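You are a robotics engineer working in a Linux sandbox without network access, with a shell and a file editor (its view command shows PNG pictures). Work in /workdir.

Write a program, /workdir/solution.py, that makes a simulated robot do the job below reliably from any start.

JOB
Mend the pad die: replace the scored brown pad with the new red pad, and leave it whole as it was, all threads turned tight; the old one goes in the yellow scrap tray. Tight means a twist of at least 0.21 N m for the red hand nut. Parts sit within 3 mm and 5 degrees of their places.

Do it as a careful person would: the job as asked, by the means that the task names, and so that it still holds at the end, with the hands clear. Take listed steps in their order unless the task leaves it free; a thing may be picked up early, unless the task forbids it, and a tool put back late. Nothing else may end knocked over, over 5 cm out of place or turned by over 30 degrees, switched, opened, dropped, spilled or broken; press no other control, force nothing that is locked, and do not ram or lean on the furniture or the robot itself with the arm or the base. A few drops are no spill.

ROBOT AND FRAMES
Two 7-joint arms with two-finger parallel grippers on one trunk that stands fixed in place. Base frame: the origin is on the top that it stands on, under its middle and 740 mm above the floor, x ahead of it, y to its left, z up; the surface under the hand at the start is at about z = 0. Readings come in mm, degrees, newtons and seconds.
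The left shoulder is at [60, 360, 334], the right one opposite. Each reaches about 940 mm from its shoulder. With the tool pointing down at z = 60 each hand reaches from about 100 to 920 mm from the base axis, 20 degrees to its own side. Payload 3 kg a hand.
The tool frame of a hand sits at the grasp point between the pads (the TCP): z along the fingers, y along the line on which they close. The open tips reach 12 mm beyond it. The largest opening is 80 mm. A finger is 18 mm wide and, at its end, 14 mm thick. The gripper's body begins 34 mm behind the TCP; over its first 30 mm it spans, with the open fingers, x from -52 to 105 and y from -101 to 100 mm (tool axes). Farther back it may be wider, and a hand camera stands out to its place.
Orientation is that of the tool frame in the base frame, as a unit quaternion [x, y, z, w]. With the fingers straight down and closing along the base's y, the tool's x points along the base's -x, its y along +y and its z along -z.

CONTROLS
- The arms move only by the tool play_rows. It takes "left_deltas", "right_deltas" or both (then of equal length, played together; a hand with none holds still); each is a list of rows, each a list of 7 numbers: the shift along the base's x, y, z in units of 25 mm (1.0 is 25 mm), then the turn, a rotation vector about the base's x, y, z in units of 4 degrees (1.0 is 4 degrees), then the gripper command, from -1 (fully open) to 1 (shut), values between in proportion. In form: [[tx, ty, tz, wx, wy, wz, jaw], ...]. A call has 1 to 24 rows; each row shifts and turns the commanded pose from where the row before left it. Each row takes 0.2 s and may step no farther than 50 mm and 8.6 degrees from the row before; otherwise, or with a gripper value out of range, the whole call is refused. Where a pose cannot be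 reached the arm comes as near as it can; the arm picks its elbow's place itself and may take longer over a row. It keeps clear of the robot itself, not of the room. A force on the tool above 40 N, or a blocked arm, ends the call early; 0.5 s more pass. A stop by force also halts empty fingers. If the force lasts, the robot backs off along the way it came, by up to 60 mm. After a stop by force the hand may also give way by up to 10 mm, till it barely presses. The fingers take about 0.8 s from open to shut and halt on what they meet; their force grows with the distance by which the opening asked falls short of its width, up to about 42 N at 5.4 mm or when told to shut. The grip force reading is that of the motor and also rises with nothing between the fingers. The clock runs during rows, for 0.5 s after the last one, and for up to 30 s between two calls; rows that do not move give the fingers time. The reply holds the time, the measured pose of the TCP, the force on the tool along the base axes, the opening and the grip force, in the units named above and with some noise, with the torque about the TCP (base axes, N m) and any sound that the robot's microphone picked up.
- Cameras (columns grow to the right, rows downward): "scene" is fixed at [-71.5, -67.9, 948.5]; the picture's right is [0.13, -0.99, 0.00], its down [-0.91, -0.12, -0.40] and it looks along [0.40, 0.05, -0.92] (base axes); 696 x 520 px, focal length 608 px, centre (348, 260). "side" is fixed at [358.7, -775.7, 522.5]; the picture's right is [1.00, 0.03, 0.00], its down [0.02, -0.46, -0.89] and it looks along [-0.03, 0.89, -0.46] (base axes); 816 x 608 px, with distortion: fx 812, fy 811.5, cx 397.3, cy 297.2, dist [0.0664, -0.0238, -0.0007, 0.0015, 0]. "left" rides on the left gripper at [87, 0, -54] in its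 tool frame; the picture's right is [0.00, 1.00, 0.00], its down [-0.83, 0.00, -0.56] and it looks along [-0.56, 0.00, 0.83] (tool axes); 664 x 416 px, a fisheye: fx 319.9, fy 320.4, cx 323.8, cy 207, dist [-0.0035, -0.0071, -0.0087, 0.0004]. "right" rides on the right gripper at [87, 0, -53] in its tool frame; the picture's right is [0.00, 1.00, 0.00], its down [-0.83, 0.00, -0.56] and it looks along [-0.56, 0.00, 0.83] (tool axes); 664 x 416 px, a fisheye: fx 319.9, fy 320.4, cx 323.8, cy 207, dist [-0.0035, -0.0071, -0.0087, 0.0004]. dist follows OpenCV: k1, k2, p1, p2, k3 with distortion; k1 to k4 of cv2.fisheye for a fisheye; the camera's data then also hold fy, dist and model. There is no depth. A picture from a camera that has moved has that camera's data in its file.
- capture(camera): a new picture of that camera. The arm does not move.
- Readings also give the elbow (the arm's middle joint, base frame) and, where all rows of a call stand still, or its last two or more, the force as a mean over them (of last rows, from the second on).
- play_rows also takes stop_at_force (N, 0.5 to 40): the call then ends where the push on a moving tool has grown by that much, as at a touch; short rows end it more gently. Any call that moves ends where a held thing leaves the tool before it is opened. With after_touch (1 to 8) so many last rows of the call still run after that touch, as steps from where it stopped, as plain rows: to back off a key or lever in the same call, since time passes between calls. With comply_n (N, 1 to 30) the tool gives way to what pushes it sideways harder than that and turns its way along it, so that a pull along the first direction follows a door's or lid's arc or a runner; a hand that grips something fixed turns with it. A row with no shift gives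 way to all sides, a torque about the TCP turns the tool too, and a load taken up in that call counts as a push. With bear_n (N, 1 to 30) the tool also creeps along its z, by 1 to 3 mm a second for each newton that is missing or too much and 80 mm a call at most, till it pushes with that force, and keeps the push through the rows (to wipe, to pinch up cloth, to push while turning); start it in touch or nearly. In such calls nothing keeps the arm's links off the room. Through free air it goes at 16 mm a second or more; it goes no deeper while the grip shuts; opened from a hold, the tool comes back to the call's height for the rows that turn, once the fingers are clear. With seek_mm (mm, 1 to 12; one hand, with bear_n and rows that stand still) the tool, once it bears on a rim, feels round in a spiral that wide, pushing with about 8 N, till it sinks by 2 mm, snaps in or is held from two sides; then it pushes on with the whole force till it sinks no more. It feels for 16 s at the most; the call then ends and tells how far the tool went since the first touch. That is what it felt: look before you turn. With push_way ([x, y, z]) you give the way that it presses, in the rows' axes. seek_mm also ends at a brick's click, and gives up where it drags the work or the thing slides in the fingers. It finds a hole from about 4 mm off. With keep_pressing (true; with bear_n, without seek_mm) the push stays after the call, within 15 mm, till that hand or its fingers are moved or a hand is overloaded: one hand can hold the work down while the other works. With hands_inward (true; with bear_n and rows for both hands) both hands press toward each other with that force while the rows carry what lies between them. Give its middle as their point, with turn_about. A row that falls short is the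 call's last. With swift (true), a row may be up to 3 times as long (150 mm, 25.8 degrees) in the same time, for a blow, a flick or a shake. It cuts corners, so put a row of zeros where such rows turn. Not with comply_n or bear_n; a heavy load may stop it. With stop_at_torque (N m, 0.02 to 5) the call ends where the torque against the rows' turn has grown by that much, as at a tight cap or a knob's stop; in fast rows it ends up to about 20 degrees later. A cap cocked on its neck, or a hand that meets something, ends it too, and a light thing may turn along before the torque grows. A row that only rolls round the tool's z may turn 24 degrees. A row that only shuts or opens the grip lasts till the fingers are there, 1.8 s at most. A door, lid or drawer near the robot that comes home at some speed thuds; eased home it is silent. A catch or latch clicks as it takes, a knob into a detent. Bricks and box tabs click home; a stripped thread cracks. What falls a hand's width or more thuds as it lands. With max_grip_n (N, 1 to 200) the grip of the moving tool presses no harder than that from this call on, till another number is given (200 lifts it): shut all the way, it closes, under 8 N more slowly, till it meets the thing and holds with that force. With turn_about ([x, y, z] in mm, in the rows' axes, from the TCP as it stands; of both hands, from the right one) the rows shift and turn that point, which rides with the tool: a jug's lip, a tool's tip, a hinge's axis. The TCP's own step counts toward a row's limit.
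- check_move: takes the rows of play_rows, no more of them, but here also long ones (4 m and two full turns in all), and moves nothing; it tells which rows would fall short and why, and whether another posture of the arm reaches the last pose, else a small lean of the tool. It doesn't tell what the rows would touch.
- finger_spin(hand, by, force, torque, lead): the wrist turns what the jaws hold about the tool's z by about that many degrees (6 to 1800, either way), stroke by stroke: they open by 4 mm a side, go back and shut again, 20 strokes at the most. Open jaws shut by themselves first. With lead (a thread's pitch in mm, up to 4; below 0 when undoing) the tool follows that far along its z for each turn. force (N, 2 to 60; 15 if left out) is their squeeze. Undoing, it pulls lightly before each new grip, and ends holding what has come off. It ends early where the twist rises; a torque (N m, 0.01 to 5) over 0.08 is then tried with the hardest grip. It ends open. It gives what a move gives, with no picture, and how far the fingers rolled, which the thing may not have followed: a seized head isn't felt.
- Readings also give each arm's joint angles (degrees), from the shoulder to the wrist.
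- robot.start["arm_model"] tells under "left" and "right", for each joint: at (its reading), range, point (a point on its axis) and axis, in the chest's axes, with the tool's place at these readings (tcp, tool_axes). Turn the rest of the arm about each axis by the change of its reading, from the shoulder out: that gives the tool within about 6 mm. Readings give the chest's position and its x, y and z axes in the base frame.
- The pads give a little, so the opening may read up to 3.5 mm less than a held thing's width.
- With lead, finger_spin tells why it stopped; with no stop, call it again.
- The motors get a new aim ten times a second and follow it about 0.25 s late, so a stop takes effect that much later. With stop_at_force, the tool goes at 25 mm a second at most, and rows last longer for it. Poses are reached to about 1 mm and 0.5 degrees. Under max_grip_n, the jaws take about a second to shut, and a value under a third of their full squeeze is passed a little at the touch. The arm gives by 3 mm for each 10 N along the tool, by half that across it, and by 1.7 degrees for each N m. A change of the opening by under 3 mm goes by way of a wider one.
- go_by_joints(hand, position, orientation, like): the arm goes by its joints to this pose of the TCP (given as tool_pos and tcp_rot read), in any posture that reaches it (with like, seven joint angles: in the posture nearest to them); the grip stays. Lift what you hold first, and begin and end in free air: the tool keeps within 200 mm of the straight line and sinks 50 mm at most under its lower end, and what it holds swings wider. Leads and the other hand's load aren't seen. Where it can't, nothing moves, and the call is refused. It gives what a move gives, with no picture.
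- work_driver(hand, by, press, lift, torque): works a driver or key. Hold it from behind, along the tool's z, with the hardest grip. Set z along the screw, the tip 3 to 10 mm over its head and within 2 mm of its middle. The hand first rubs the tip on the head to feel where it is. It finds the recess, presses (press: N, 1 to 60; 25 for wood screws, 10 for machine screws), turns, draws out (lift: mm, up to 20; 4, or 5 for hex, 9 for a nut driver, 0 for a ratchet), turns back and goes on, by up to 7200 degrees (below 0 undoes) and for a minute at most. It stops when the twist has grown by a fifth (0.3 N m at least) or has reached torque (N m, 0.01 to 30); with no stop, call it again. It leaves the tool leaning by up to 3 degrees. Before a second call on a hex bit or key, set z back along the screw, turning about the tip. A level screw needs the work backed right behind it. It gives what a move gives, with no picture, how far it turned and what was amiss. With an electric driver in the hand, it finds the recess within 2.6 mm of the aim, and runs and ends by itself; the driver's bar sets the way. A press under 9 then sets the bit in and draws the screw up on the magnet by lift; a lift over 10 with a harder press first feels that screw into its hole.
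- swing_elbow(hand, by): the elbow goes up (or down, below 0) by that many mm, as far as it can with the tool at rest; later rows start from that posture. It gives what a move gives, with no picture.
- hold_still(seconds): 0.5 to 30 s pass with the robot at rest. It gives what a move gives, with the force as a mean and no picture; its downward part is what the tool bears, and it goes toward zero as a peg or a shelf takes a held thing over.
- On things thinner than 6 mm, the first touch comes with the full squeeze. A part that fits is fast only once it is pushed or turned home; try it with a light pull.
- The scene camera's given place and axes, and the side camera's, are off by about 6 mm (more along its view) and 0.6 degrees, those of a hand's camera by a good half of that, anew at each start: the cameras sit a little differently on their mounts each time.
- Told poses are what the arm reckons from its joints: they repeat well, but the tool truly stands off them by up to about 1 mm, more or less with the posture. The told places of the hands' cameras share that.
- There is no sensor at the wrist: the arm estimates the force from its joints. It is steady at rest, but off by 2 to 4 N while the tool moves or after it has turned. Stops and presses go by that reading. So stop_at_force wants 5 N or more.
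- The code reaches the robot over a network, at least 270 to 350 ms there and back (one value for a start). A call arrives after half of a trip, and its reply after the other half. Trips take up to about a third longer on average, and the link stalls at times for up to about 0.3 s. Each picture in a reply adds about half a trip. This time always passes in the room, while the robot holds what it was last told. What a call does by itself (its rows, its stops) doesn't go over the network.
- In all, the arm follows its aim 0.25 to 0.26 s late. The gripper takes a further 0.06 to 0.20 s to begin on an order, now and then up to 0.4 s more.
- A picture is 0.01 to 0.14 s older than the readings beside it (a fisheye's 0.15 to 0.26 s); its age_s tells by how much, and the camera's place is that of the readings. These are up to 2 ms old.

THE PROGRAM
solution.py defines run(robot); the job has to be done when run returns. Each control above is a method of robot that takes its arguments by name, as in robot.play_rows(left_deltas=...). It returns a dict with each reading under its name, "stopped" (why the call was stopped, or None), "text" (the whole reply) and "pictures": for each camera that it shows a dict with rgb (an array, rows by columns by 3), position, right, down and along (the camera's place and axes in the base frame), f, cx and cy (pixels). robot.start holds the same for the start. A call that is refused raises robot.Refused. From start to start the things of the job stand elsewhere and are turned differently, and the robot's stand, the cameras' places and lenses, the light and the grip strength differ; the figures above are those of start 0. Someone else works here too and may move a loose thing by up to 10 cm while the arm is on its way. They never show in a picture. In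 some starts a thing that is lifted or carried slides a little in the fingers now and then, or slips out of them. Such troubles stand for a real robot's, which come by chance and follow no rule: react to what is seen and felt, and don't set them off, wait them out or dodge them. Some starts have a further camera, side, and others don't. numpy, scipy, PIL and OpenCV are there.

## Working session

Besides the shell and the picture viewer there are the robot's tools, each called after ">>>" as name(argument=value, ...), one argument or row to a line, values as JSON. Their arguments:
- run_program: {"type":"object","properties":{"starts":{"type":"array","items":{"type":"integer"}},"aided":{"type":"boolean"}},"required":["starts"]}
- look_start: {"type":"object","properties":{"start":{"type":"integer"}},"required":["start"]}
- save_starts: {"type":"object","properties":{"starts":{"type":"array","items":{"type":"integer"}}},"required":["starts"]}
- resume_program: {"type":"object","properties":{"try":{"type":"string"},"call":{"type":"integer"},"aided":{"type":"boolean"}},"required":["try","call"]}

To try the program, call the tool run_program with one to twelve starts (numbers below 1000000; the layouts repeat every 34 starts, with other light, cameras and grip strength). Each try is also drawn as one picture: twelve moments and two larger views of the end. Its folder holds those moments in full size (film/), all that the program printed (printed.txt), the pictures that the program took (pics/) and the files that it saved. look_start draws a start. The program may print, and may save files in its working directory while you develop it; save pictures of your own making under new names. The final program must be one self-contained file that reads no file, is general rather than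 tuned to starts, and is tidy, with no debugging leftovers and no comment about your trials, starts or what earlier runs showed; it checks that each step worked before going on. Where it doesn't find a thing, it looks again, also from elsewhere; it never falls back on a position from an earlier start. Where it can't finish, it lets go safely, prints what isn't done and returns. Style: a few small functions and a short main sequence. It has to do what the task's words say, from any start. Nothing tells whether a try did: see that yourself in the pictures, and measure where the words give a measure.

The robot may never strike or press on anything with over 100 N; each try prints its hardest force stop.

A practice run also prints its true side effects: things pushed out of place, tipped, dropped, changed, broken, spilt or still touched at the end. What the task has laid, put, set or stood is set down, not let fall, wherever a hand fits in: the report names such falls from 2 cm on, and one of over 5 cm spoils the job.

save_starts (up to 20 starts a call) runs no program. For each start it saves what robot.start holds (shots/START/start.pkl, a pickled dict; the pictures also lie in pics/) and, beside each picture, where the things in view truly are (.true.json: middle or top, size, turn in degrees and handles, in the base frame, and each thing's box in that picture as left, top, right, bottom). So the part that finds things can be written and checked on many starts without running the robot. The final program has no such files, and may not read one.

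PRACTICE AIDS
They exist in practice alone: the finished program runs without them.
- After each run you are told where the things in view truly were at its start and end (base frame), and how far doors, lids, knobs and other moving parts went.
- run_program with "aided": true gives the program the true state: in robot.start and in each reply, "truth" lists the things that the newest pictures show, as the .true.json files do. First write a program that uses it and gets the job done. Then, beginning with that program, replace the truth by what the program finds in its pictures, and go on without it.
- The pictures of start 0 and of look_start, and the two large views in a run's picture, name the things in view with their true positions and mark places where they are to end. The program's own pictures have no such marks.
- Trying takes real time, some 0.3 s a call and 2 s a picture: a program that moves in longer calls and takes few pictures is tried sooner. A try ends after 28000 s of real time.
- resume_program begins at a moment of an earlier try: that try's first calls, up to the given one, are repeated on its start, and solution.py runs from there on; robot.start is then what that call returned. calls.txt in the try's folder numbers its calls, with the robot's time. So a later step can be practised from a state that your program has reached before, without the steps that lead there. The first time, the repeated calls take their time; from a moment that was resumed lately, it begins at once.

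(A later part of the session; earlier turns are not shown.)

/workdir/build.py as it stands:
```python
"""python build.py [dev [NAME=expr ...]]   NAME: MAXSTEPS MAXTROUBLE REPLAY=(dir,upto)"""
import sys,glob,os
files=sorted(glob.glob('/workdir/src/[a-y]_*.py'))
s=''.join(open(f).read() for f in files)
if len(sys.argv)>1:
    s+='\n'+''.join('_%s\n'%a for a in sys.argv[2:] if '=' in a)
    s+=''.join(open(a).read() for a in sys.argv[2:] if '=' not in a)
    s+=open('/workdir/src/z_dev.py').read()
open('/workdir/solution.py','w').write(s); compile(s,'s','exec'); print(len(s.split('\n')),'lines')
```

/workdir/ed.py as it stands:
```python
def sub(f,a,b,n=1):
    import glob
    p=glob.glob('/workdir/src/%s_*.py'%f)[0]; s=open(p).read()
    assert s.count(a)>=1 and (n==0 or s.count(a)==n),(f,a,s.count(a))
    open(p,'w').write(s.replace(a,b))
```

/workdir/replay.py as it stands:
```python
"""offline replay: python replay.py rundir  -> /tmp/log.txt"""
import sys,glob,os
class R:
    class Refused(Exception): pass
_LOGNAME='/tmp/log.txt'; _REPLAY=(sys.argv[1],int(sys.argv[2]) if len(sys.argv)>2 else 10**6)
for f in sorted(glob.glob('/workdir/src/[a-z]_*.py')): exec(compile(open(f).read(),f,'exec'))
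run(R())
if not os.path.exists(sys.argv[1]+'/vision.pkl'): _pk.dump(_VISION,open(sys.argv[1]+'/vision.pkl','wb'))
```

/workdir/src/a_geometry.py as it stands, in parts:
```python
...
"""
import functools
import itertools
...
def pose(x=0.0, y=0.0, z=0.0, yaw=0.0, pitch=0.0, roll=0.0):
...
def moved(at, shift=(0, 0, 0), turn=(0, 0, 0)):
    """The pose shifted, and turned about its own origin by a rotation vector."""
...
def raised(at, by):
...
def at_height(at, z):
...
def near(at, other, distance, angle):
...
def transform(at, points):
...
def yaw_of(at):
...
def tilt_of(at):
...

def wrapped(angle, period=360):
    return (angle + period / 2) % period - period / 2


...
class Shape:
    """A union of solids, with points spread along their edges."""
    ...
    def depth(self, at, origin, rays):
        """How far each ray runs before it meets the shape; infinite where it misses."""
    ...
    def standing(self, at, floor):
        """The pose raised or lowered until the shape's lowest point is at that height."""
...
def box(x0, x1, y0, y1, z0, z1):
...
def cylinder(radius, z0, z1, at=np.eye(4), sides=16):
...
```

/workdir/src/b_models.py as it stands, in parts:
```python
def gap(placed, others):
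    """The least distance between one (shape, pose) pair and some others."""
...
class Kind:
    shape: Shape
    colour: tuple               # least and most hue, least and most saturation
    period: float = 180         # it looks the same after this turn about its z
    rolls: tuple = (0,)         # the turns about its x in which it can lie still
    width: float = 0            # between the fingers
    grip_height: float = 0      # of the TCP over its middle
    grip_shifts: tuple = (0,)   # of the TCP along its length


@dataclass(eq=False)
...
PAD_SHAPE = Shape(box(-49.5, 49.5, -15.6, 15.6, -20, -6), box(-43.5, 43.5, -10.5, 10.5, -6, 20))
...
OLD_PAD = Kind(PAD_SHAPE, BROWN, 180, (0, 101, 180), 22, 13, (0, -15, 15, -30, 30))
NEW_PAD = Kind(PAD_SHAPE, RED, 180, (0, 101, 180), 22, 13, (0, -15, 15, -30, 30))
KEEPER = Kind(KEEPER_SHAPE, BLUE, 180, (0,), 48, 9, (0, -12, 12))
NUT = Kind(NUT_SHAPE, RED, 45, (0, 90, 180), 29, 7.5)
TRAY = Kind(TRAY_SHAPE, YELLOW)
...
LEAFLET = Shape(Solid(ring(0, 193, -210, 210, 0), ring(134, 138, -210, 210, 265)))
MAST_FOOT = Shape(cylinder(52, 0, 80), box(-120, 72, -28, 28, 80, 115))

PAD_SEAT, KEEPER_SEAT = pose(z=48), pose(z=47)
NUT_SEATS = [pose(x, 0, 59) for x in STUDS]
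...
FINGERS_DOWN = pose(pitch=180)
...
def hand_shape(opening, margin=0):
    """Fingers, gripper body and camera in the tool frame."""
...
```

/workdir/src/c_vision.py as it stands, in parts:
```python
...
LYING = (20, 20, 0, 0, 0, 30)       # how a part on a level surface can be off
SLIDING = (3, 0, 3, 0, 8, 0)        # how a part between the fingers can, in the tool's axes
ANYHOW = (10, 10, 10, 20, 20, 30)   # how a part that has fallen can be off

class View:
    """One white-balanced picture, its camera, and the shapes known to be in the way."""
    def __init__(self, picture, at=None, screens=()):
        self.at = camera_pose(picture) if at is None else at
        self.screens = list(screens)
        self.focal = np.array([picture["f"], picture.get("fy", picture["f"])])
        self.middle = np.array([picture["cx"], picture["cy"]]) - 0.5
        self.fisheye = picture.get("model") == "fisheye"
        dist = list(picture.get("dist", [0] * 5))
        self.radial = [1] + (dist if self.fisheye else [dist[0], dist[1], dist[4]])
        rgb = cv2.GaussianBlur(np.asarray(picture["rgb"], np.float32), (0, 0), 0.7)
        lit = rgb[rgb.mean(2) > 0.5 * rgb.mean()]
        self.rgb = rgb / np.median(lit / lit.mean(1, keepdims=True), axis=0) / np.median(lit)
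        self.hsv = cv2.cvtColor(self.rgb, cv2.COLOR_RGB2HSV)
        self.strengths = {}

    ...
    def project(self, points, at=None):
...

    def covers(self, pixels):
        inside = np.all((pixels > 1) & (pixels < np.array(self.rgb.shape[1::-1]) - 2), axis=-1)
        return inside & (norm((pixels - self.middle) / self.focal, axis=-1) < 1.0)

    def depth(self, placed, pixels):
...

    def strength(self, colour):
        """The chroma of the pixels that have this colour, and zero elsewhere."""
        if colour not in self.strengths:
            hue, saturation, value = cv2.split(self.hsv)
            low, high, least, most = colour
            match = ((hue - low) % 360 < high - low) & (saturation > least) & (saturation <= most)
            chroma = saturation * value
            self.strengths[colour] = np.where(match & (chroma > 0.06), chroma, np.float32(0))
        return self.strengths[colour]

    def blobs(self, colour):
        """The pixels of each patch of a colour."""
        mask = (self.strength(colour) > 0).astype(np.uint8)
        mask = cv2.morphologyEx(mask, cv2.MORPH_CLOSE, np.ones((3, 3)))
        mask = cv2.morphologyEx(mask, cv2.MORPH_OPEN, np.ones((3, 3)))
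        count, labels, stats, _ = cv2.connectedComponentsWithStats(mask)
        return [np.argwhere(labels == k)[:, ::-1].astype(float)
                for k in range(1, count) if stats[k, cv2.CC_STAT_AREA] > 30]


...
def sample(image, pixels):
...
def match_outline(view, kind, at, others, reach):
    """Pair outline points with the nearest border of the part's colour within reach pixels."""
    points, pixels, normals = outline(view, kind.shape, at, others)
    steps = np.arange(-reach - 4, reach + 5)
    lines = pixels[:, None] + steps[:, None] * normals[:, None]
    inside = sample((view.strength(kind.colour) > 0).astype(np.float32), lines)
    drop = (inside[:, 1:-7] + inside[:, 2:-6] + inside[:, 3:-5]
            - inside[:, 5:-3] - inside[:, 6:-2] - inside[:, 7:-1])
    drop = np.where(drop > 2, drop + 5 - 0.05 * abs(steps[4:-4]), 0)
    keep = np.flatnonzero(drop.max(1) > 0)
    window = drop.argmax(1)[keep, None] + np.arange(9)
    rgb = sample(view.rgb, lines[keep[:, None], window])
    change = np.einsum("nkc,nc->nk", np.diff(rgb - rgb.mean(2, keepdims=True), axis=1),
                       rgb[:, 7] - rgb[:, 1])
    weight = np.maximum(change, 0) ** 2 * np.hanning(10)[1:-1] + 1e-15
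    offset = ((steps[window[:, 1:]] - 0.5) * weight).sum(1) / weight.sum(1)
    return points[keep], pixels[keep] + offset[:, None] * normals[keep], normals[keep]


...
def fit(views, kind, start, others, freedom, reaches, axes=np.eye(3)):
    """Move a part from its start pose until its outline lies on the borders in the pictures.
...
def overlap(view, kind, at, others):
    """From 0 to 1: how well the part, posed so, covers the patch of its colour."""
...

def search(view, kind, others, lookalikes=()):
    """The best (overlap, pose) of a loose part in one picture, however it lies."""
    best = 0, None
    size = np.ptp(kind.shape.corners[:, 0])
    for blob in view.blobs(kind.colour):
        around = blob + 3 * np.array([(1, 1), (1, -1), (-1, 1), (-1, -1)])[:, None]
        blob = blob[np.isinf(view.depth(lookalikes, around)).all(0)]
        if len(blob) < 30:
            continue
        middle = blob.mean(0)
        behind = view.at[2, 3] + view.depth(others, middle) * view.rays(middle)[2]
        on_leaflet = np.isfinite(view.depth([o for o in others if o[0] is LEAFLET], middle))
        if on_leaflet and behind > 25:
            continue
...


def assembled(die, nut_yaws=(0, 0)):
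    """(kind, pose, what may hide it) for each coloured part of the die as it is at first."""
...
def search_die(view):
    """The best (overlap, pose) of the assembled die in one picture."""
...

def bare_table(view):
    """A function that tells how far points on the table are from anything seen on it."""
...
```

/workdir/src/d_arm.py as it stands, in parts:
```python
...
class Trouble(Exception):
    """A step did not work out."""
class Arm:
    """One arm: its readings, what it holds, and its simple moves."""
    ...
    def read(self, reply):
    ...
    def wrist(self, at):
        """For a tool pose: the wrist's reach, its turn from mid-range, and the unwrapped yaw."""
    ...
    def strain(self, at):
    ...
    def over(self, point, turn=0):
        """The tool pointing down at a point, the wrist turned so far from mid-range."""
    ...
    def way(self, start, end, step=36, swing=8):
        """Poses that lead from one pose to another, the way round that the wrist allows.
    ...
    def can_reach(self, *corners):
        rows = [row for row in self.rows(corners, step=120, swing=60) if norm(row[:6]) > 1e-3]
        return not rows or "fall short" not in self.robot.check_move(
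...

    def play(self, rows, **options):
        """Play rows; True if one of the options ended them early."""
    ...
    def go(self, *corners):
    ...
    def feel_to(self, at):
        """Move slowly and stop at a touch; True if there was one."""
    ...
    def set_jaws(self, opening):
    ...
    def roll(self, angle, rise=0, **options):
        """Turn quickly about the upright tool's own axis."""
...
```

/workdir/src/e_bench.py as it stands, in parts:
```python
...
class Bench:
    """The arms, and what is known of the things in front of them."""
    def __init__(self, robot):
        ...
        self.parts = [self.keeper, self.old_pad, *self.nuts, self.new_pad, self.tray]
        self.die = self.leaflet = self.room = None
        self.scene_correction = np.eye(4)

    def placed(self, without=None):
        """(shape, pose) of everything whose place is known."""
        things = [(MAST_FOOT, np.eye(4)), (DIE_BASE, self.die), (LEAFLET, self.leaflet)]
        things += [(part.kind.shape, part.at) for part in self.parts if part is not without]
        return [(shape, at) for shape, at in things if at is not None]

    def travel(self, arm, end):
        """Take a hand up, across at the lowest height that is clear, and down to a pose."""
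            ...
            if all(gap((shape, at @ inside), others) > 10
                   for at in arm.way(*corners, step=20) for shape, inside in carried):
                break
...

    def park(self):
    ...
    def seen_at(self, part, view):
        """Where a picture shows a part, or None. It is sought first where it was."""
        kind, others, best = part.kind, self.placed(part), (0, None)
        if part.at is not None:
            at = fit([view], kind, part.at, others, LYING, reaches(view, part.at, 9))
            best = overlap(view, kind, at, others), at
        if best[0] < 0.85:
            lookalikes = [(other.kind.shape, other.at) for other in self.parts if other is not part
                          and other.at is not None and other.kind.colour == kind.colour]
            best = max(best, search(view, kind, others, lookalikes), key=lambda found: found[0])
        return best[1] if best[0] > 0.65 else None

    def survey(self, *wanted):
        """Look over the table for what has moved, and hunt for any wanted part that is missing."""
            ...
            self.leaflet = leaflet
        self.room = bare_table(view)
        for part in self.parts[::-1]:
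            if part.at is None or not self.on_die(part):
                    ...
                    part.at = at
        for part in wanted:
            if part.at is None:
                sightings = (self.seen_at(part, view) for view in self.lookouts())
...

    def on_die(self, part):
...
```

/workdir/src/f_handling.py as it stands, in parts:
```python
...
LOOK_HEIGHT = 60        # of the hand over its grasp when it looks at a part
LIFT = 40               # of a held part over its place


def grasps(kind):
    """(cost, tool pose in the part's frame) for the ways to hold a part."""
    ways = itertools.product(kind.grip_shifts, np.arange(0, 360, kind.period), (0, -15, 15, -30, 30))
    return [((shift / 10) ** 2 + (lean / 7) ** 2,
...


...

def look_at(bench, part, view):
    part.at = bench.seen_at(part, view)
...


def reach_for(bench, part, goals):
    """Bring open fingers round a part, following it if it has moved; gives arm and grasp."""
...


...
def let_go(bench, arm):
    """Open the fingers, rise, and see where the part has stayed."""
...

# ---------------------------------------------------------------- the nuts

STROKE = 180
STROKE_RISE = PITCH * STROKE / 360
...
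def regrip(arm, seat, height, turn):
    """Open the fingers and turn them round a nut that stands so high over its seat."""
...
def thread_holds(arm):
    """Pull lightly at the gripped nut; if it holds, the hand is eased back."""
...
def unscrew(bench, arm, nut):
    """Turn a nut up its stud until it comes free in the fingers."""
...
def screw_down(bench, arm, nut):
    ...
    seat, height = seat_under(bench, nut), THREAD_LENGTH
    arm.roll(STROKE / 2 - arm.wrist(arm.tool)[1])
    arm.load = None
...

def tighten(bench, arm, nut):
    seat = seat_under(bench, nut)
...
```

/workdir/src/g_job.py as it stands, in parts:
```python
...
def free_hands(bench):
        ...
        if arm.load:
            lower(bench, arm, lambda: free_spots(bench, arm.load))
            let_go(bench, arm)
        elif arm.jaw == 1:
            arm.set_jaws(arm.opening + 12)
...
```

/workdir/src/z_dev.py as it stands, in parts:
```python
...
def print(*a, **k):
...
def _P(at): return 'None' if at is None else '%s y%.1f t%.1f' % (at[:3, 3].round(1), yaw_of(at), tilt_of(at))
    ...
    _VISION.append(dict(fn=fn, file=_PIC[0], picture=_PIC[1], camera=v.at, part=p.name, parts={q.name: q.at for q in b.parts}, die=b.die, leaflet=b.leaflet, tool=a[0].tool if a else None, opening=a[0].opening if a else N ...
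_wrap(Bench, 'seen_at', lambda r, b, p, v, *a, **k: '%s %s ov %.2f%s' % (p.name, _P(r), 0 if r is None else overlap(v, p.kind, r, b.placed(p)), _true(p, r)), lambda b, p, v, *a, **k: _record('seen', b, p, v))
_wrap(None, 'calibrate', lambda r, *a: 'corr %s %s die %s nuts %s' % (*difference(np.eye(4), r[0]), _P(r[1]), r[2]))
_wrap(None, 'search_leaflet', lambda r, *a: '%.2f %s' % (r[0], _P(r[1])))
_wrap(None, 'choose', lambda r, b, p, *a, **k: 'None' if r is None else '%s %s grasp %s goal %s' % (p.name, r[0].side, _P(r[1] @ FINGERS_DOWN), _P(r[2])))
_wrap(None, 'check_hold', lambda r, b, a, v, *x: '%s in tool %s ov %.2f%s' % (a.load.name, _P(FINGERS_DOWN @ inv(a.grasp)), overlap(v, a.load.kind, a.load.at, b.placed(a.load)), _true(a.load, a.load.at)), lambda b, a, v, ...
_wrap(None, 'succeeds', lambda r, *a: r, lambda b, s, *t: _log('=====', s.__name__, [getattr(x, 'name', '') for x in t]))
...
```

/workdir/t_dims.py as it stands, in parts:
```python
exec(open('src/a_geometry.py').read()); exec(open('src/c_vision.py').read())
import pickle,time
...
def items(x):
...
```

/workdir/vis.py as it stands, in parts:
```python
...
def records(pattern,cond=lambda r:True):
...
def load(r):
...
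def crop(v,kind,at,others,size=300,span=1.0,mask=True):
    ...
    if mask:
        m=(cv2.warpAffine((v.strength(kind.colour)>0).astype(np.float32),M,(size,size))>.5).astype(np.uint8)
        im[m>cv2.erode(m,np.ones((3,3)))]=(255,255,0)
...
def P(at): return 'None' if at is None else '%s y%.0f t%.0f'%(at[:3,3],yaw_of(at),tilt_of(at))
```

View /workdir/pics/a.png

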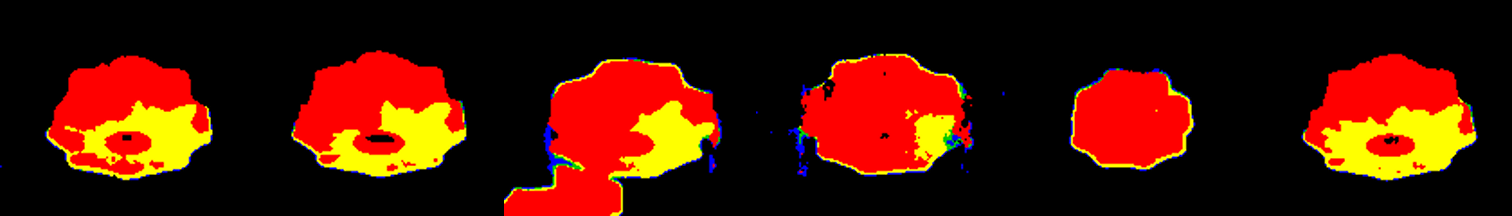

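```bash
cd /workdir
python - <<'E'
from ed import sub
sub('c','''            match = ((hue - low) % 360 < high - low) & (saturation > least) & (saturation <= most)
            chroma = saturation * value
            self.strengths[colour] = np.where(match & (chroma > 0.06), chroma, np.float32(0))
        return self.strengths[colour]''','''            chroma = saturation * value * ((hue - low) % 360 < high - low) * (saturation <= most)
            full = (saturation > least) & (chroma > 0.06)
            glaring = full | (saturation > 0.18) & (chroma > 0.12)
            self.masks[colour] = np.maximum(full, cv2.erode(np.float32(glaring), np.ones((5, 5))))
        return self.masks[colour]''')
sub('c','''    def strength(self, colour):
        """The chroma of the pixels that have this colour, and zero elsewhere."""''','''    def mask(self, colour):
        """One for the pixels that have this colour, also under glare, and zero elsewhere."""''')
sub('c','self.strengths','self.masks',0)
sub('c','(self.strength(colour) > 0).astype(np.uint8)','self.mask(colour).astype(np.uint8)')
sub('c','(view.strength(kind.colour) > 0).astype(np.float32)','view.mask(kind.colour)',0)
sub('c','''        self.screens = list(screens)
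''','''        self.screens, self.ignored = list(screens), []
''')
sub('c','''    def covers(self, pixels):
        inside = np.all((pixels > 1) & (pixels < np.array(self.rgb.shape[1::-1]) - 2), axis=-1)
        return inside & (norm((pixels - self.middle) / self.focal, axis=-1) < 1.0)
''','''    def ignoring(self, placed):
        """The same view without the pixels of some (shape, pose) pairs."""
        view = copy.copy(self)
        view.ignored = placed
        return view

    def covers(self, pixels):
        inside = np.all((pixels > 1) & (pixels < np.array(self.rgb.shape[1::-1]) - 2), axis=-1)
        inside &= norm((pixels - self.middle) / self.focal, axis=-1) < 1.0
        return inside & np.isinf(self.depth(self.ignored, pixels))
''')
sub('a','import functools','import copy\nimport functools')
sub('c','def search(view, kind, others, lookalikes=()):','def search(view, kind, others):')
sub('c','np.isinf(view.depth(lookalikes, around)).all(0)','view.covers(around).all(0)')
sub('e','''            lookalikes = [(other.kind.shape, other.at) for other in self.parts if other is not part
                          and other.at is not None and other.kind.colour == kind.colour]
            best = max(best, search(view, kind, others, lookalikes)''','''            best = max(best, search(view, kind, others)''')
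sub('e','''(0, None)
        if part.at''','''(0, None)
        view = view.ignoring(self.lookalikes(part))
        if part.at''')
sub('e','''    def travel(''','''    def lookalikes(self, part):
        return [(other.kind.shape, other.at) for other in self.parts if other is not part
                and other.at is not None and other.kind.colour == part.kind.colour]

    def travel(''')
sub('z','overlap(v, p.kind','overlap(v.ignoring(b.lookalikes(p)), p.kind')
sub('z','overlap(v, a.load.kind','overlap(v.ignoring(b.lookalikes(a.load)), a.load.kind')
E
sed -i 's/(v.strength(kind.colour)>0).astype(np.float32)/v.mask(kind.colour)/' vis.py
cat > t_seen.py <<'E'
exec(open('vis.py').read())
from collections import defaultdict
S=defaultdict(list)
for r in records(sys.argv[1],lambda r:r['fn']=='seen'):
    b,p,v,t=load(r); at=b.seen_at(p,v); key=(p.name[-6:].strip()[-3:] if 'nut' in p.name else p.name,'scene' if r['tool'] is None else 'hand')
    if at is None: print('MISS',r['run'],r['file'],p.name); continue
    ov=overlap(v.ignoring(b.lookalikes(p)),p.kind,at,b.placed(p)); e=norm(at[:3,3]-t['centre']) if t else 0
    S[key].append((ov,e))
    if e>(12 if key[1]=='scene' else 2.2): print('OFF',r['run'],r['file'],p.name,P(at),t['centre'],t['tilt'],round(ov,2))
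for k,v in sorted(S.items()):
    v=np.array(v); print(k,len(v),'ov min %.2f med %.2f'%(v[:,0].min(),np.median(v[:,0])),'err max %.1f med %.1f'%(v[:,1].max(),np.median(v[:,1])))
E
python t_seen.py '017*' &
python - <<'E'
exec(open('vis.py').read())
for r in records('017*',lambda r:'nut' in r['part'] and r['fn']=='held'):
    b,p,v,t=load(r); T=r['tool']; v=v.ignoring(b.lookalikes(p)); o=b.placed(p)
    out=''
    for d in ((0,0,0),(3,-3,8)):
        nom=T@FINGERS_DOWN@pose(d[0],0,-7.5+d[1],0,d[2])
        at=fit([v],NUT,nom,o,(3,0,3,0,8,20),(24,12,6,3,3),T[:3,:3]); L=FINGERS_DOWN@inv(T)@at
        out+='%s pitch %.0f yaw %.0f ov %.2f | '%(L[[0,2],3],np.degrees(L[0,2]),yaw_of(L),overlap(v,NUT,at,o))
    print(r['run'][4:],out,'true',transform(FINGERS_DOWN@inv(T),np.array(t['centre'])))
E
wait
```

```text
start14 [ 0.5 -7.4] pitch 1 yaw 16 ov 0.93 | [ 3.2 -9.1] pitch -2 yaw 16 ov 0.94 |  true [-0.9 -1.1 -7.2]
start14 [ -0.1 -10.7] pitch 2 yaw 14 ov 0.83 | [-6.1 -6.5] pitch 12 yaw -4 ov 0.81 |  true [  0.4  -0.8 -10.9]
start14 [-1.1 -7.4] pitch 1 yaw -14 ov 0.92 | [-2.  -6.8] pitch 1 yaw -13 ov 0.93 |  true [ 1.2  0.5 -8. ]
start14 [-1.9 -7.1] pitch 2 yaw -15 ov 0.94 | [-2.2 -6.9] pitch 2 yaw -14 ov 0.94 |  true [ 0.1  0.6 -7.8]
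start26 [ 0.2 -6.1] pitch 8 yaw -5 ov 0.88 | [ 1.7 -7. ] pitch 5 yaw -2 ov 0.87 |  true [ 1.2  0.3 -7.8]
start26 [ 0.3 -6.9] pitch 1 yaw 14 ov 0.94 | [ 1.  -7.4] pitch 1 yaw 14 ov 0.94 |  true [ 0.2  0.4 -7.1]
start3 [-1.3 -6.5] pitch 1 yaw -15 ov 0.95 | [-1.  -6.8] pitch 1 yaw -13 ov 0.95 |  true [ 0.  -0.2 -7.4]
start3 [-1.6 -6.6] pitch 2 yaw -15 ov 0.93 | [ 2.1 -9. ] pitch -1 yaw -14 ov 0.93 |  true [-0.1  0.2 -7.5]
start3 [ 0.  -7.9] pitch -0 yaw -13 ov 0.92 | [ 1.1 -8.6] pitch -1 yaw -13 ov 0.92 |  true [ 0.8 -0.5 -8. ]
start3 [-0.8 -7.7] pitch 2 yaw -15 ov 0.93 | [ 2.2 -9.7] pitch -2 yaw -14 ov 0.94 |  true [-0.5  0.3 -8.3]
start3 [-0.1 -6.6] pitch -1 yaw -0 ov 0.97 | [-0.1 -6.6] pitch -1 yaw 0 ov 0.97 |  true [-1.1  0.5 -6.5]
start3 [-0.4 -6.5] pitch -0 yaw 1 ov 0.94 | [-0.5 -6.3] pitch 0 yaw 2 ov 0.94 |  true [-0.3  0.5 -6.9]
start3 [ 0.6 -8.7] pitch 2 yaw 0 ov 0.94 | [ 1.5 -9.3] pitch 1 yaw 0 ov 0.95 |  true [ 1.   0.4 -9.1]
start3 [ 1.6 -9.3] pitch -1 yaw 0 ov 0.94 | [ 2.1 -9.6] pitch -1 yaw 1 ov 0.95 |  true [ 1.2  0.5 -8.5]
start32 [ 0.8 -7.7] pitch 1 yaw 16 ov 0.94 | [  4.4 -10. ] pitch -2 yaw 14 ov 0.95 |  true [ 0.4  0.3 -7.3]
start32 [ 0.  -6.9] pitch 1 yaw 16 ov 0.93 | [ 3.3 -9. ] pitch -2 yaw 14 ov 0.93 |  true [-0.4 -0.3 -7.8]
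start32 [-0.6 -6.5] pitch 0 yaw -15 ov 0.94 | [ 2.  -8.2] pitch -3 yaw -15 ov 0.95 |  true [-0.5 -1.  -6.6]
start32 [-0.7 -6.5] pitch 0 yaw -15 ov 0.96 | [ 1.5 -8. ] pitch -2 yaw -14 ov 0.96 |  true [ 0.3 -0.  -6.7]
start32 [ 3.2 -9. ] pitch -14 yaw 0 ov 0.93 | [ 3.7 -9.3] pitch -15 yaw 1 ov 0.93 |  true [ 2.8 -0.  -9. ]
start32 [ 3.6 -9.2] pitch -15 yaw 0 ov 0.91 | [ 4.  -9.5] pitch -16 yaw 1 ov 0.91 |  true [ 2.2  0.1 -8.7]
start4 [ 0.5 -7.7] pitch 1 yaw 15 ov 0.95 | [ 1.5 -8.4] pitch 0 yaw 15 ov 0.94 |  true [ 0.2 -1.1 -7.5]
start4 [ 1.  -7.8] pitch 0 yaw 15 ov 0.88 | [ 0.3 -7.4] pitch 1 yaw 14 ov 0.87 |  true [ 1.  -0.8 -7.9]
start4 [ 0.  -7.5] pitch -1 yaw -9 ov 0.95 | [ 0.9 -8.1] pitch -1 yaw -8 ov 0.96 |  true [ 0.9  0.6 -8.2]
start4 [-0.3 -7.5] pitch -0 yaw -9 ov 0.96 | [ 0.1 -7.7] pitch -1 yaw -8 ov 0.96 |  true [-0.3  0.1 -7.2]
OFF 017_start14 083_left right nut [ 173.9 -129.4    7.6] y-75 t0 [172.0, -131.0, 7.0] 0 0.93
OFF 017_start3 180_right brown pad [302.1 275.9  26.1] y-86 t0 [301.0, 277.0, 24.0] 0 0.96
OFF 017_start4 102_left right nut [ 280.5 -224.4    8.5] y-74 t0 [280.0, -227.0, 7.0] 0 0.91
OFF 017_start4 157_right left nut [244.9 102.1   9.6] y-98 t0 [245.0, 104.0, 7.0] 0 0.96
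('brown pad', 'hand') 9 ov min 0.96 med 0.99 err max 2.6 med 1.3
('brown pad', 'scene') 11 ov min 0.95 med 0.97 err max 3.2 med 2.6
('keeper plate', 'hand') 15 ov min 0.93 med 0.96 err max 1.8 med 1.0
('keeper plate', 'scene') 11 ov min 0.87 med 0.93 err max 3.4 med 0.8
('nut', 'hand') 134 ov min 0.84 med 0.90 err max 3.3 med 0.6
('nut', 'scene') 45 ov min 0.88 med 0.90 err max 3.8 med 1.9
('red pad', 'hand') 7 ov min 0.98 med 0.98 err max 2.0 med 1.1
('red pad', 'scene') 37 ov min 0.91 med 0.95 err max 5.8 med 2.2
('scrap tray', 'scene') 42 ov min 0.90 med 0.95 err max 0.0 med 0.0
```

```bash
cd /workdir && python - <<'E'
from ed import sub
s=open('src/c_vision.py').read()
sub('c',s[s.index('def bare_table('):],'''class TableMap:
    """What one picture shows of the table: where it is bare, and where unknown things stand."""

    CELL, CORNER = 5.0, np.array([-100, -600, 0])

    def __init__(self, view, known):
        grid = self.CORNER + self.CELL * np.stack(np.meshgrid(range(160), range(240), 0), -1)[:, :, 0]
        pixels = view.project(grid)
        rgb = sample(cv2.GaussianBlur(view.rgb, (0, 0), 1.5), pixels) + 0.02
        contrast = cv2.morphologyEx(np.log(rgb.mean(2)), cv2.MORPH_GRADIENT, np.ones((3, 3)))
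        plain = view.covers(pixels) & (contrast < 0.2) & (rgb.min(2) > 0.75 * rgb.max(2))
        _, labels = cv2.connectedComponents(np.uint8(plain), connectivity=4)
        bare = np.uint8(labels == np.bincount(labels[plain]).argmax())
        explained = cv2.dilate(np.uint8(np.isfinite(view.depth(known, pixels))), np.ones((9, 9)))
        explained = cv2.morphologyEx(explained | bare, cv2.MORPH_CLOSE, np.ones((5, 5)))
        self.distances = self.CELL * np.dstack(
            [cv2.distanceTransform(mask, cv2.DIST_L2, 5) for mask in (bare, explained)])

    def room(self, points, unknown_only=False):
        """How near these points come to anything on the table, seen from above."""
        cells = (points - self.CORNER)[:, :2] / self.CELL
        return sample(self.distances, cells)[:, int(unknown_only)].min(initial=np.inf)
''')
sub('c','''SLIDING = (3, 0, 3, 0, 8, 0)        # how a part between the fingers can, in the tool's axes
''','')
sub('b','''    grip_shifts: tuple = (0,)   # of the TCP along its length
''','''    grip_shifts: tuple = (0,)   # of the TCP along its length
    slide: tuple = (3, 0, 3, 0, 8, 0)   # how it can be off between the fingers, in the tool's axes
''')
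sub('b','29, 7.5)','29, 7.5, slide=(0.2, 0, 3, 0, 4, 20))')
sub('b','(0, -15, 15, -30, 30)','(0, -12, 12, -22, 22, -32, 32)',2)
sub('b','''MAST_FOOT = Shape(cylinder(52, 0, 80), box(-120, 72, -28, 28, 80, 115))
''','''MAST_FOOT = Shape(cylinder(52, 0, 80), box(-120, 72, -28, 28, 80, 115))
ARM_FOOT = Shape(cylinder(100, 0, 140))
''')
sub('e','self.die = self.leaflet = self.room = None','self.die = self.leaflet = self.table = None')
sub('e','''        things += [(part''','''        things += [(ARM_FOOT, pose(*arm.shoulder)) for arm in self.arms]
        things += [(part''')
sub('e',"        self.room = bare_table(view)\n","")
sub('e',"        for part in wanted:\n","        self.table = TableMap(view, self.placed())\n        for part in wanted:\n")
sub('e',"for at in arm.way(*corners, step=20) for shape","for at in corners[:1] + arm.way(*corners, step=20) for shape")
s=open('src/f_handling.py').read()
sub('f',s[s.index('def grasps('):s.index('def look_at(')],'''def holds(kind, awkward=False):
    """(cost, tool pose in the part's frame, span between the fingers) for ways to take a part.

    Awkward ones lean far, or come at it askew so that it turns as the fingers close.
    """
    leans = (0, -15, 15, -30, 30, -45, 45) if awkward else (0,)
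    skews = (0, -30, 30, -45, 45) if awkward and kind.shape is PAD_SHAPE else (0,)
    ways = itertools.product(kind.grip_shifts, np.arange(0, 360, kind.period), leans, skews)
    return [((shift / 10) ** 2 + (lean / 8) ** 2 + 10 * bool(lean) + abs(skew),
             pose(shift, 0, kind.grip_height, turn + skew, lean) @ FINGERS_DOWN,
             round(kind.width / np.cos(np.radians(skew)) + 22 * np.tan(np.radians(abs(skew)))))
            for shift, turn, lean, skew in ways if not skew or abs(shift) < 25]


def alike(kind, at, cost=0):
    """(cost, pose) for a goal, and for the goals turned from it that look the same."""
    return [(cost * (turn > 0), at @ pose(yaw=turn)) for turn in np.arange(0, 360, kind.period)]


def free_spots(bench, part):
    """(cost, pose) for places on the bare table where a part can wait, and be taken up again."""
    spots, shape = [], part.kind.shape
    for x, y, turn in itertools.product(range(140, 520, 35), range(-280, 361, 40), (0, 45, 90, 135)):
        at = shape.standing(pose(x, y, yaw=yaw_of(bench.die) + turn), 0)
        room = bench.table.room(transform(at, shape.points))
        if room > 15:
            cost = norm(at[:2, 3] - part.at[:2, 3]) / 60 + (max(70 - room, 0) / 20) ** 2
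            spots.append((cost + bool(turn) + min(arm.strain(arm.over(at[:3, 3])) for arm in bench.arms), at))
    _, grasp, span = holds(part.kind)[0]
    roomy = ((cost, at @ pose(yaw=turn)) for cost, at in sorted(spots, key=first) for turn in (0, 180)
             if finger_opening(bench, part, at @ pose(yaw=turn) @ grasp, span, CLEARANCES[0]))
    return list(itertools.islice(roomy, 24))


def finger_opening(bench, part, tool, span, clearance):
    """How wide to open round a part at this tool pose; None if the hand doesn't fit there."""
    for extra in clearance.extras:
        opening = min(span + extra, 80)
        hand = hand_shape(opening, clearance.margin)
        points = transform(tool, hand.points)
        if (points[:, 2].min() > 0 and gap((hand, tool), bench.placed(part)) > 0
                and bench.table.room(points[points[:, 2] < clearance.unknown_height], True) > 0):
            return opening
    return None


def choose(bench, part, arms, ways, goals):
    """The easiest (arm, grasp, opening, goal) that is clear and in reach, or None."""
    options = []
    for arm, (hold_cost, grasp, span) in itertools.product(arms, ways):
        cost = hold_cost + arm.strain(part.at @ grasp)
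        options += [(cost + goal_cost + arm.strain(goal @ grasp), arm, grasp, span, goal)
                    for goal_cost, goal in goals]
    options = [(cost + clearance.cost, clearance, *rest)
               for cost, *rest in options for clearance in CLEARANCES]
    openings, in_reach = {}, {}

    def opening_at(tool, span, clearance):
        key = tool.tobytes(), clearance
        if key not in openings:
            openings[key] = finger_opening(bench, part, tool, span, clearance)
        return openings[key]

    def reachable(arm, tool):
        key = arm, tool.tobytes()
        if key not in in_reach:
            in_reach[key] = arm.can_reach(raised(tool, LOOK_HEIGHT), tool)
        return in_reach[key]

    for _, clearance, arm, grasp, span, goal in sorted(options, key=first):
        opening = arm.opening if arm.load else opening_at(part.at @ grasp, span, clearance)
        if (opening and (arm.load or reachable(arm, part.at @ grasp))
                and opening_at(goal @ grasp, part.kind.width, clearance) and reachable(arm, goal @ grasp)):
            return arm, grasp, opening, goal
    return None


''')
sub('f','''LIFT = 40               # of a held part over its place
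''','''LIFT = 40               # of a held part over its place

Clearance = collections.namedtuple("Clearance", "cost margin extras unknown_height")
CLEARANCES = [Clearance(0, 8, (20, 14), 90), Clearance(8, 2, (20, 14, 10), 62),
              Clearance(40, 2, (20, 14, 10), 0)]
''')
sub('a','import copy','import collections\nimport copy')
sub('a','def wrapped(','def first(items):\n    return items[0]\n\n\ndef wrapped(')
sub('e','key=lambda found: found[0]','key=first',2)
sub('d','''        rows = [row for row in self.rows(corners,''','''        if self.wrist(corners[-1])[0] < 280 or abs(self.wrist(corners[-1])[1]) > 150:
            return False
        rows = [row for row in self.rows(corners,''')
s=open('src/f_handling.py').read()
sub('f',s[s.index('def reach_for('):s.index('# ---------------------------------------------------------------- the nuts')],'''def reach_for(bench, part, ways, goals):
    """Bring open fingers round a part, following it if it has moved.

    Gives the arm and its grasp, or None if there is no way to take the part to one of the goals.
    """
    arms = bench.arms
    for _ in range(5):
        choice = choose(bench, part, arms, ways, goals())
        if not choice and len(arms) > 1:
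            return None
        if not choice:
            bench.park()
            arms = bench.arms
            continue
        arm, grasp, opening, _ = choice
        arms, planned, arm.jaw = [arm], part.at, 1 - opening / 40
        bench.travel(arm, raised(planned @ grasp, LOOK_HEIGHT))
        look_at(bench, part, arm.view())
        if near(part.at, planned, 4, 4 if part.kind is not NUT else 25):
            planned = part.at
            touched = arm.feel_to(planned @ grasp)
            seen = bench.seen_at(part, arm.view())
            if not touched and seen is not None and near(seen, planned, 3, 25):
                return arm, grasp
            arm.go(raised(arm.tool, LOOK_HEIGHT))
    raise Trouble(f"the fingers did not get round the {part.name}")


def check_hold(bench, arm, view):
    """See how the held part sits in the fingers now."""
    part, view = arm.load, view.ignoring(bench.lookalikes(arm.load))
    part.at = fit([view], part.kind, part.at, bench.placed(part), part.kind.slide,
                  (24, 12, 6, 3, 3), arm.tool[:3, :3])
    arm.grasp = inv(part.at) @ arm.tool


def pick_up(bench, part, goals, awkward=False):
    """Take a part so that it can go to one of the goals, by way of a handier spot if need be."""
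    reached = reach_for(bench, part, holds(part.kind, awkward), goals)
    if not reached and not awkward:
        transfer(bench, part, lambda: free_spots(bench, part), awkward=True)
        bench.survey(part)
        reached = reach_for(bench, part, holds(part.kind), goals)
    if not reached:
        raise Trouble(f"no hand has a clear way with the {part.name}")
    arm, grasp = reached
    if part.kind is NUT and bench.on_die(part):
        unscrew(bench, arm, part)
    arm.set_jaws(0)
    if abs(arm.opening - part.kind.width) > 4:
        raise Trouble(f"the fingers closed to {arm.opening} mm on the {part.name}")
    arm.load, arm.grasp = part, moved(grasp, turn=(0, 0, -wrapped(yaw_of(grasp), part.kind.period)))
    if arm.play(arm.rows([raised(arm.tool, LIFT)], step=5), stop_at_force=20):
        raise Trouble(f"the {part.name} sticks")
    check_hold(bench, arm, arm.view())
    return arm


def lower(bench, arm, goals):
    """Carry the held part to one of its goals and lower it until it rests there; gives that goal."""
    part = arm.load
    for _ in range(3):
        choice = choose(bench, part, [arm], [(0, arm.grasp, part.kind.width)], goals())
        if not choice:
            raise Trouble(f"there is no clear way to set the {part.name} down")
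        goal = choice[-1]
        bench.travel(arm, raised(goal @ arm.grasp, LIFT))
        check_hold(bench, arm, arm.view())
        arm.go(raised(goal @ arm.grasp, LIFT - 8))
        arm.feel_to(raised(goal @ arm.grasp, -1))
        if part.at[2, 3] - goal[2, 3] > 3 and part.kind is not NUT:
            arm.play([[0] * 6 + [arm.jaw]] * 2, bear_n=8, seek_mm=4, push_way=[0, 0, -1])
        if abs(part.at[2, 3] - goal[2, 3]) < 3:
            return goal
        arm.go(at_height(arm.tool, (goal @ arm.grasp)[2, 3] + LIFT))
    raise Trouble(f"the {part.name} does not go down into its place")


def put_down(bench, arm, goals):
    """Set the held part down, let go, rise, and see where it has stayed."""
    part = arm.load
    part.at, arm.load = lower(bench, arm, goals), None
    arm.set_jaws(arm.opening + 10)
    arm.go(raised(arm.tool, LOOK_HEIGHT))
    look_at(bench, part, arm.view())


def transfer(bench, part, goals, awkward=False):
    put_down(bench, pick_up(bench, part, goals, awkward), goals)


''')
s=open('src/f_handling.py').read()
sub('f',s[s.index('    arm.roll(STROKE / 2 - arm'):s.index('def tighten(')],'''    if tilt_of(arm.grasp @ FINGERS_DOWN) > 4 or norm(arm.grasp[:2, 3]) > 1.5:
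        raise Trouble(f"the {nut.name} sits askew in the fingers")
    arm.go(arm.over(seat[:3, 3] + (0, 0, height + arm.grasp[2, 3]), STROKE / 2))
    for stroke in range(11):
        if stroke:
            regrip(arm, seat, height, STROKE / 2)
        arm.roll(-STROKE, -STROKE_RISE)
        height -= STROKE_RISE
        if not stroke and not thread_holds(arm):
            raise Trouble(f"the {nut.name} has not caught the thread")
        nut.at, arm.load = raised(seat, height), None


''')
sub('g','''            lower(bench, arm, lambda: free_spots(bench, arm.load))
            let_go(bench, arm)
''','''            put_down(bench, arm, lambda: free_spots(bench, arm.load))
''')
sub('z',"_P(r[2])))","_P(r[-1])))")
E
cat > t_plan.py <<'E'
exec(open('vis.py').read())
import json
Arm.can_reach=lambda s,*c: s.wrist(c[-1])[0]>280 and abs(s.wrist(c[-1])[1])<150
for i in map(int,sys.argv[1:]):
    s=pickle.load(open(f'shots/{i}/start.pkl','rb')); b=Bench(_R); v=View(s['pictures']['scene'])
    T={t['name']:t for f in glob.glob(f'shots/{i}/pics/*.true.json') for t in json.load(open(f))['things'] if 'centre' in t}
    b.die=pose(*T['keeper plate']['centre'][:2],0,-90); v.at=b.die@inv(search_die(v)[1])@v.at
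    L=T['pad die leaflet']; b.leaflet=pose(*L['centre'][:2],0,L['yaw']+90)@pose(-96.5)
    for p,(_,at,_) in zip(b.parts,assembled(b.die)): p.at=at
    for p in (b.tray,b.new_pad): p.at=b.seen_at(p,v)
    if b.tray.at is None: print(i,'tray hidden'); continue
    t0=time.time(); b.table=TableMap(v,b.placed()); out='%d (%.1fs)'%(i,time.time()-t0)
    fs=lambda p: (lambda: free_spots(b,p))
    for p,g in [(b.nuts[0],fs(b.nuts[0])),(b.nuts[1],fs(b.nuts[1])),(b.keeper,fs(b.keeper)),(b.old_pad,lambda:alike(OLD_PAD,PAD_SHAPE.standing(b.tray.at,4))),(b.new_pad,lambda:alike(NEW_PAD,b.die@PAD_SEAT)),(b.keeper,lambda:alike(KEEPER,b.die@KEEPER_SEAT,20))]+[(n,lambda s=s:alike(NUT,b.die@s)) for n,s in zip(b.nuts,NUT_SEATS)]:
        c=choose(b,p,b.arms,holds(p.kind),g()); tag=''
        if not c:
            c=choose(b,p,b.arms,holds(p.kind,True),free_spots(b,p))
            if c: tag='VIA[%s]'%P(c[1]@FINGERS_DOWN); p.at=c[-1]; c=choose(b,p,b.arms,holds(p.kind),g())
        if not c: out+=' FAIL '+p.name; break
        out+=' %s%s%d'%(tag,c[0].side[0],c[0].strain(p.at@c[1])+c[0].strain(c[-1]@c[1]))+('s%d'%c[1][0,3] if c[1][0,3] else ''); p.at=c[-1]
        if p.at[2,3]<10: out+='(%d,%d)'%tuple(p.at[:2,3]-b.die[:2,3])
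    print(out,'%.0fs'%(time.time()-t0))
E
export OMP_NUM_THREADS=1 OPENBLAS_NUM_THREADS=1; python t_plan.py $(seq 0 16) > /tmp/a & python t_plan.py $(seq 17 33) > /tmp/b; wait; cat /tmp/a /tmp/b
```

```text
0 (0.3s) l0(-145,20) r0(-145,180) r1(-145,140) r1 l0 r1 l0 r0 1s
1 (0.2s) l0(60,-180) r0(-115,220) l1(25,-220) r5 VIA[[22.  0. 13.] y150 t0]l1 l1 l0 r0 4s
2 (0.2s) l0(-165,-110) r0(-130,170) r0(-130,170) r0 l1s12 r0 l0 r0 2s
3 (0.2s) l0(-95,-210) r0(-165,70) r0(-165,30) r1 r2 r0 l0 r0 2s
4 (0.3s) l0(-145,-60) r0(-145,180) l0(-145,20) r1 VIA[[-22.   0.  13.] y45 t30]l0 l0 l0 r0 6s
5 (0.2s) l0(-75,-180) r0(-145,180) r0(-145,220) r1 l0 r0 l0 r0 1s
6 (0.3s) l0(-75,-180) r0(-145,180) r0(-145,220) r1 l0 r0 l0 r0 1s
7 (0.3s) l0(-110,-150) r0(-145,170) l0(-145,-150) r0 r1 l0 l0 r0 1s
8 (0.2s) l0(-95,-160) l6(-95,-160) l2(-25,-240) r1 r1 l2 l0 l6 1s
9 (0.2s) l0(-145,-110) r0(-180,90) r0(-215,130) r1 l0 r0 l0 r0 1s
10 (0.2s) l0(60,-180) r0(-115,180) l1(25,-220) r4 l0 l1 l0 r0 2s
11 (0.2s) l0(65,-200) r0(-145,40) r0(-180,40) r1 r1 r0 l0 r0 1s
12 (0.2s) l0(-110,-150) r0(-145,130) l0(-145,-70) r0 l0s-12 l0 l0 r0 1s
13 (0.2s) l0(-75,-200) r0(-145,80) r0(-145,160) r1 l3 r0 l0 r0 1s
14 (0.2s) l0(-130,-150) r0(-130,170) r0(-130,170) r0 l0 r0 l0 r0 1s
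15 (0.3s) r0(-145,-10) r0(-145,70) r0(-145,30) r1 l1 r0 r0 r0 1s
16 (0.2s) l0(30,-250) r0(-145,-10) r0(-145,-10) r3s22 l2 r0 l0 r0 1s
17 (0.3s) l0(-75,-180) l0(-75,-180) l1(-75,-220) r1 l0 l1 l0 l0 2s
18 (0.2s) l0(-60,-210) r0(-165,70) r0(-165,30) r1 l8s32 r0 l0 r0 1s
19 (0.2s) l0(-145,-100) r0(-145,180) l0(-145,-100) r1 l3 l0 l0 r0 1s
20 (0.3s) l0(-110,-160) r0(-145,80) r0(-145,80) r1 l2s-12 r0 l0 r0 1s
21 (0.2s) l0(-75,-200) r0(-145,80) r0(-180,120) r0 l1 r0 l0 r0 1s
22 (0.3s) l0(-145,-110) r0(-145,130) r0(-145,90) r0 l0 r0 l0 r0 1s
23 (0.2s) l0(-110,-160) r0(-145,40) l0(-145,-120) r1 l0 l0 l0 r0 1s
24 (0.2s) l0(-75,-170) r0(-110,150) l1(-180,-210) r0 l2s22 l1 l0 r0 1s
25 (0.2s) l0(-95,-150) r0(-130,170) l1(-95,-190) r0 l4 l1 l0 r0 1s
26 (0.3s) l0(-145,-100) r0(-145,180) l0(-145,-20) r1s12 l0 l0 l0 r0 1s
27 (0.2s) l0(-145,-100) l0(-145,-100) l0(-145,-140) l0 l1 l0 l0 l0 1s
28 (0.2s) l0(-145,-110) r0(-145,90) l0(-145,-30) r0 l1 l0 l0 r0 1s
29 (0.3s) l0(-110,-240) r0(-145,80) r0(-145,80) r1 l0s-12 r0 l0 r0 1s
30 (0.2s) l0(-75,-180) r0(-145,180) l0(-145,-140) r1 l1 l0 l0 r0 1s
31 (0.2s) l0(115,-210) r0(-95,150) r0(185,-250) r1 l4 r0 l0 r0 2s
32 (0.2s) l0(-5,-240) r0(-110,160) r0(-145,160) r1 l0 r0 l0 r0 1s
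33 (0.2s) l0(-145,-160) r0(-75,200) r0(-75,200) r0 l0 r0 l0 r0 1s
```

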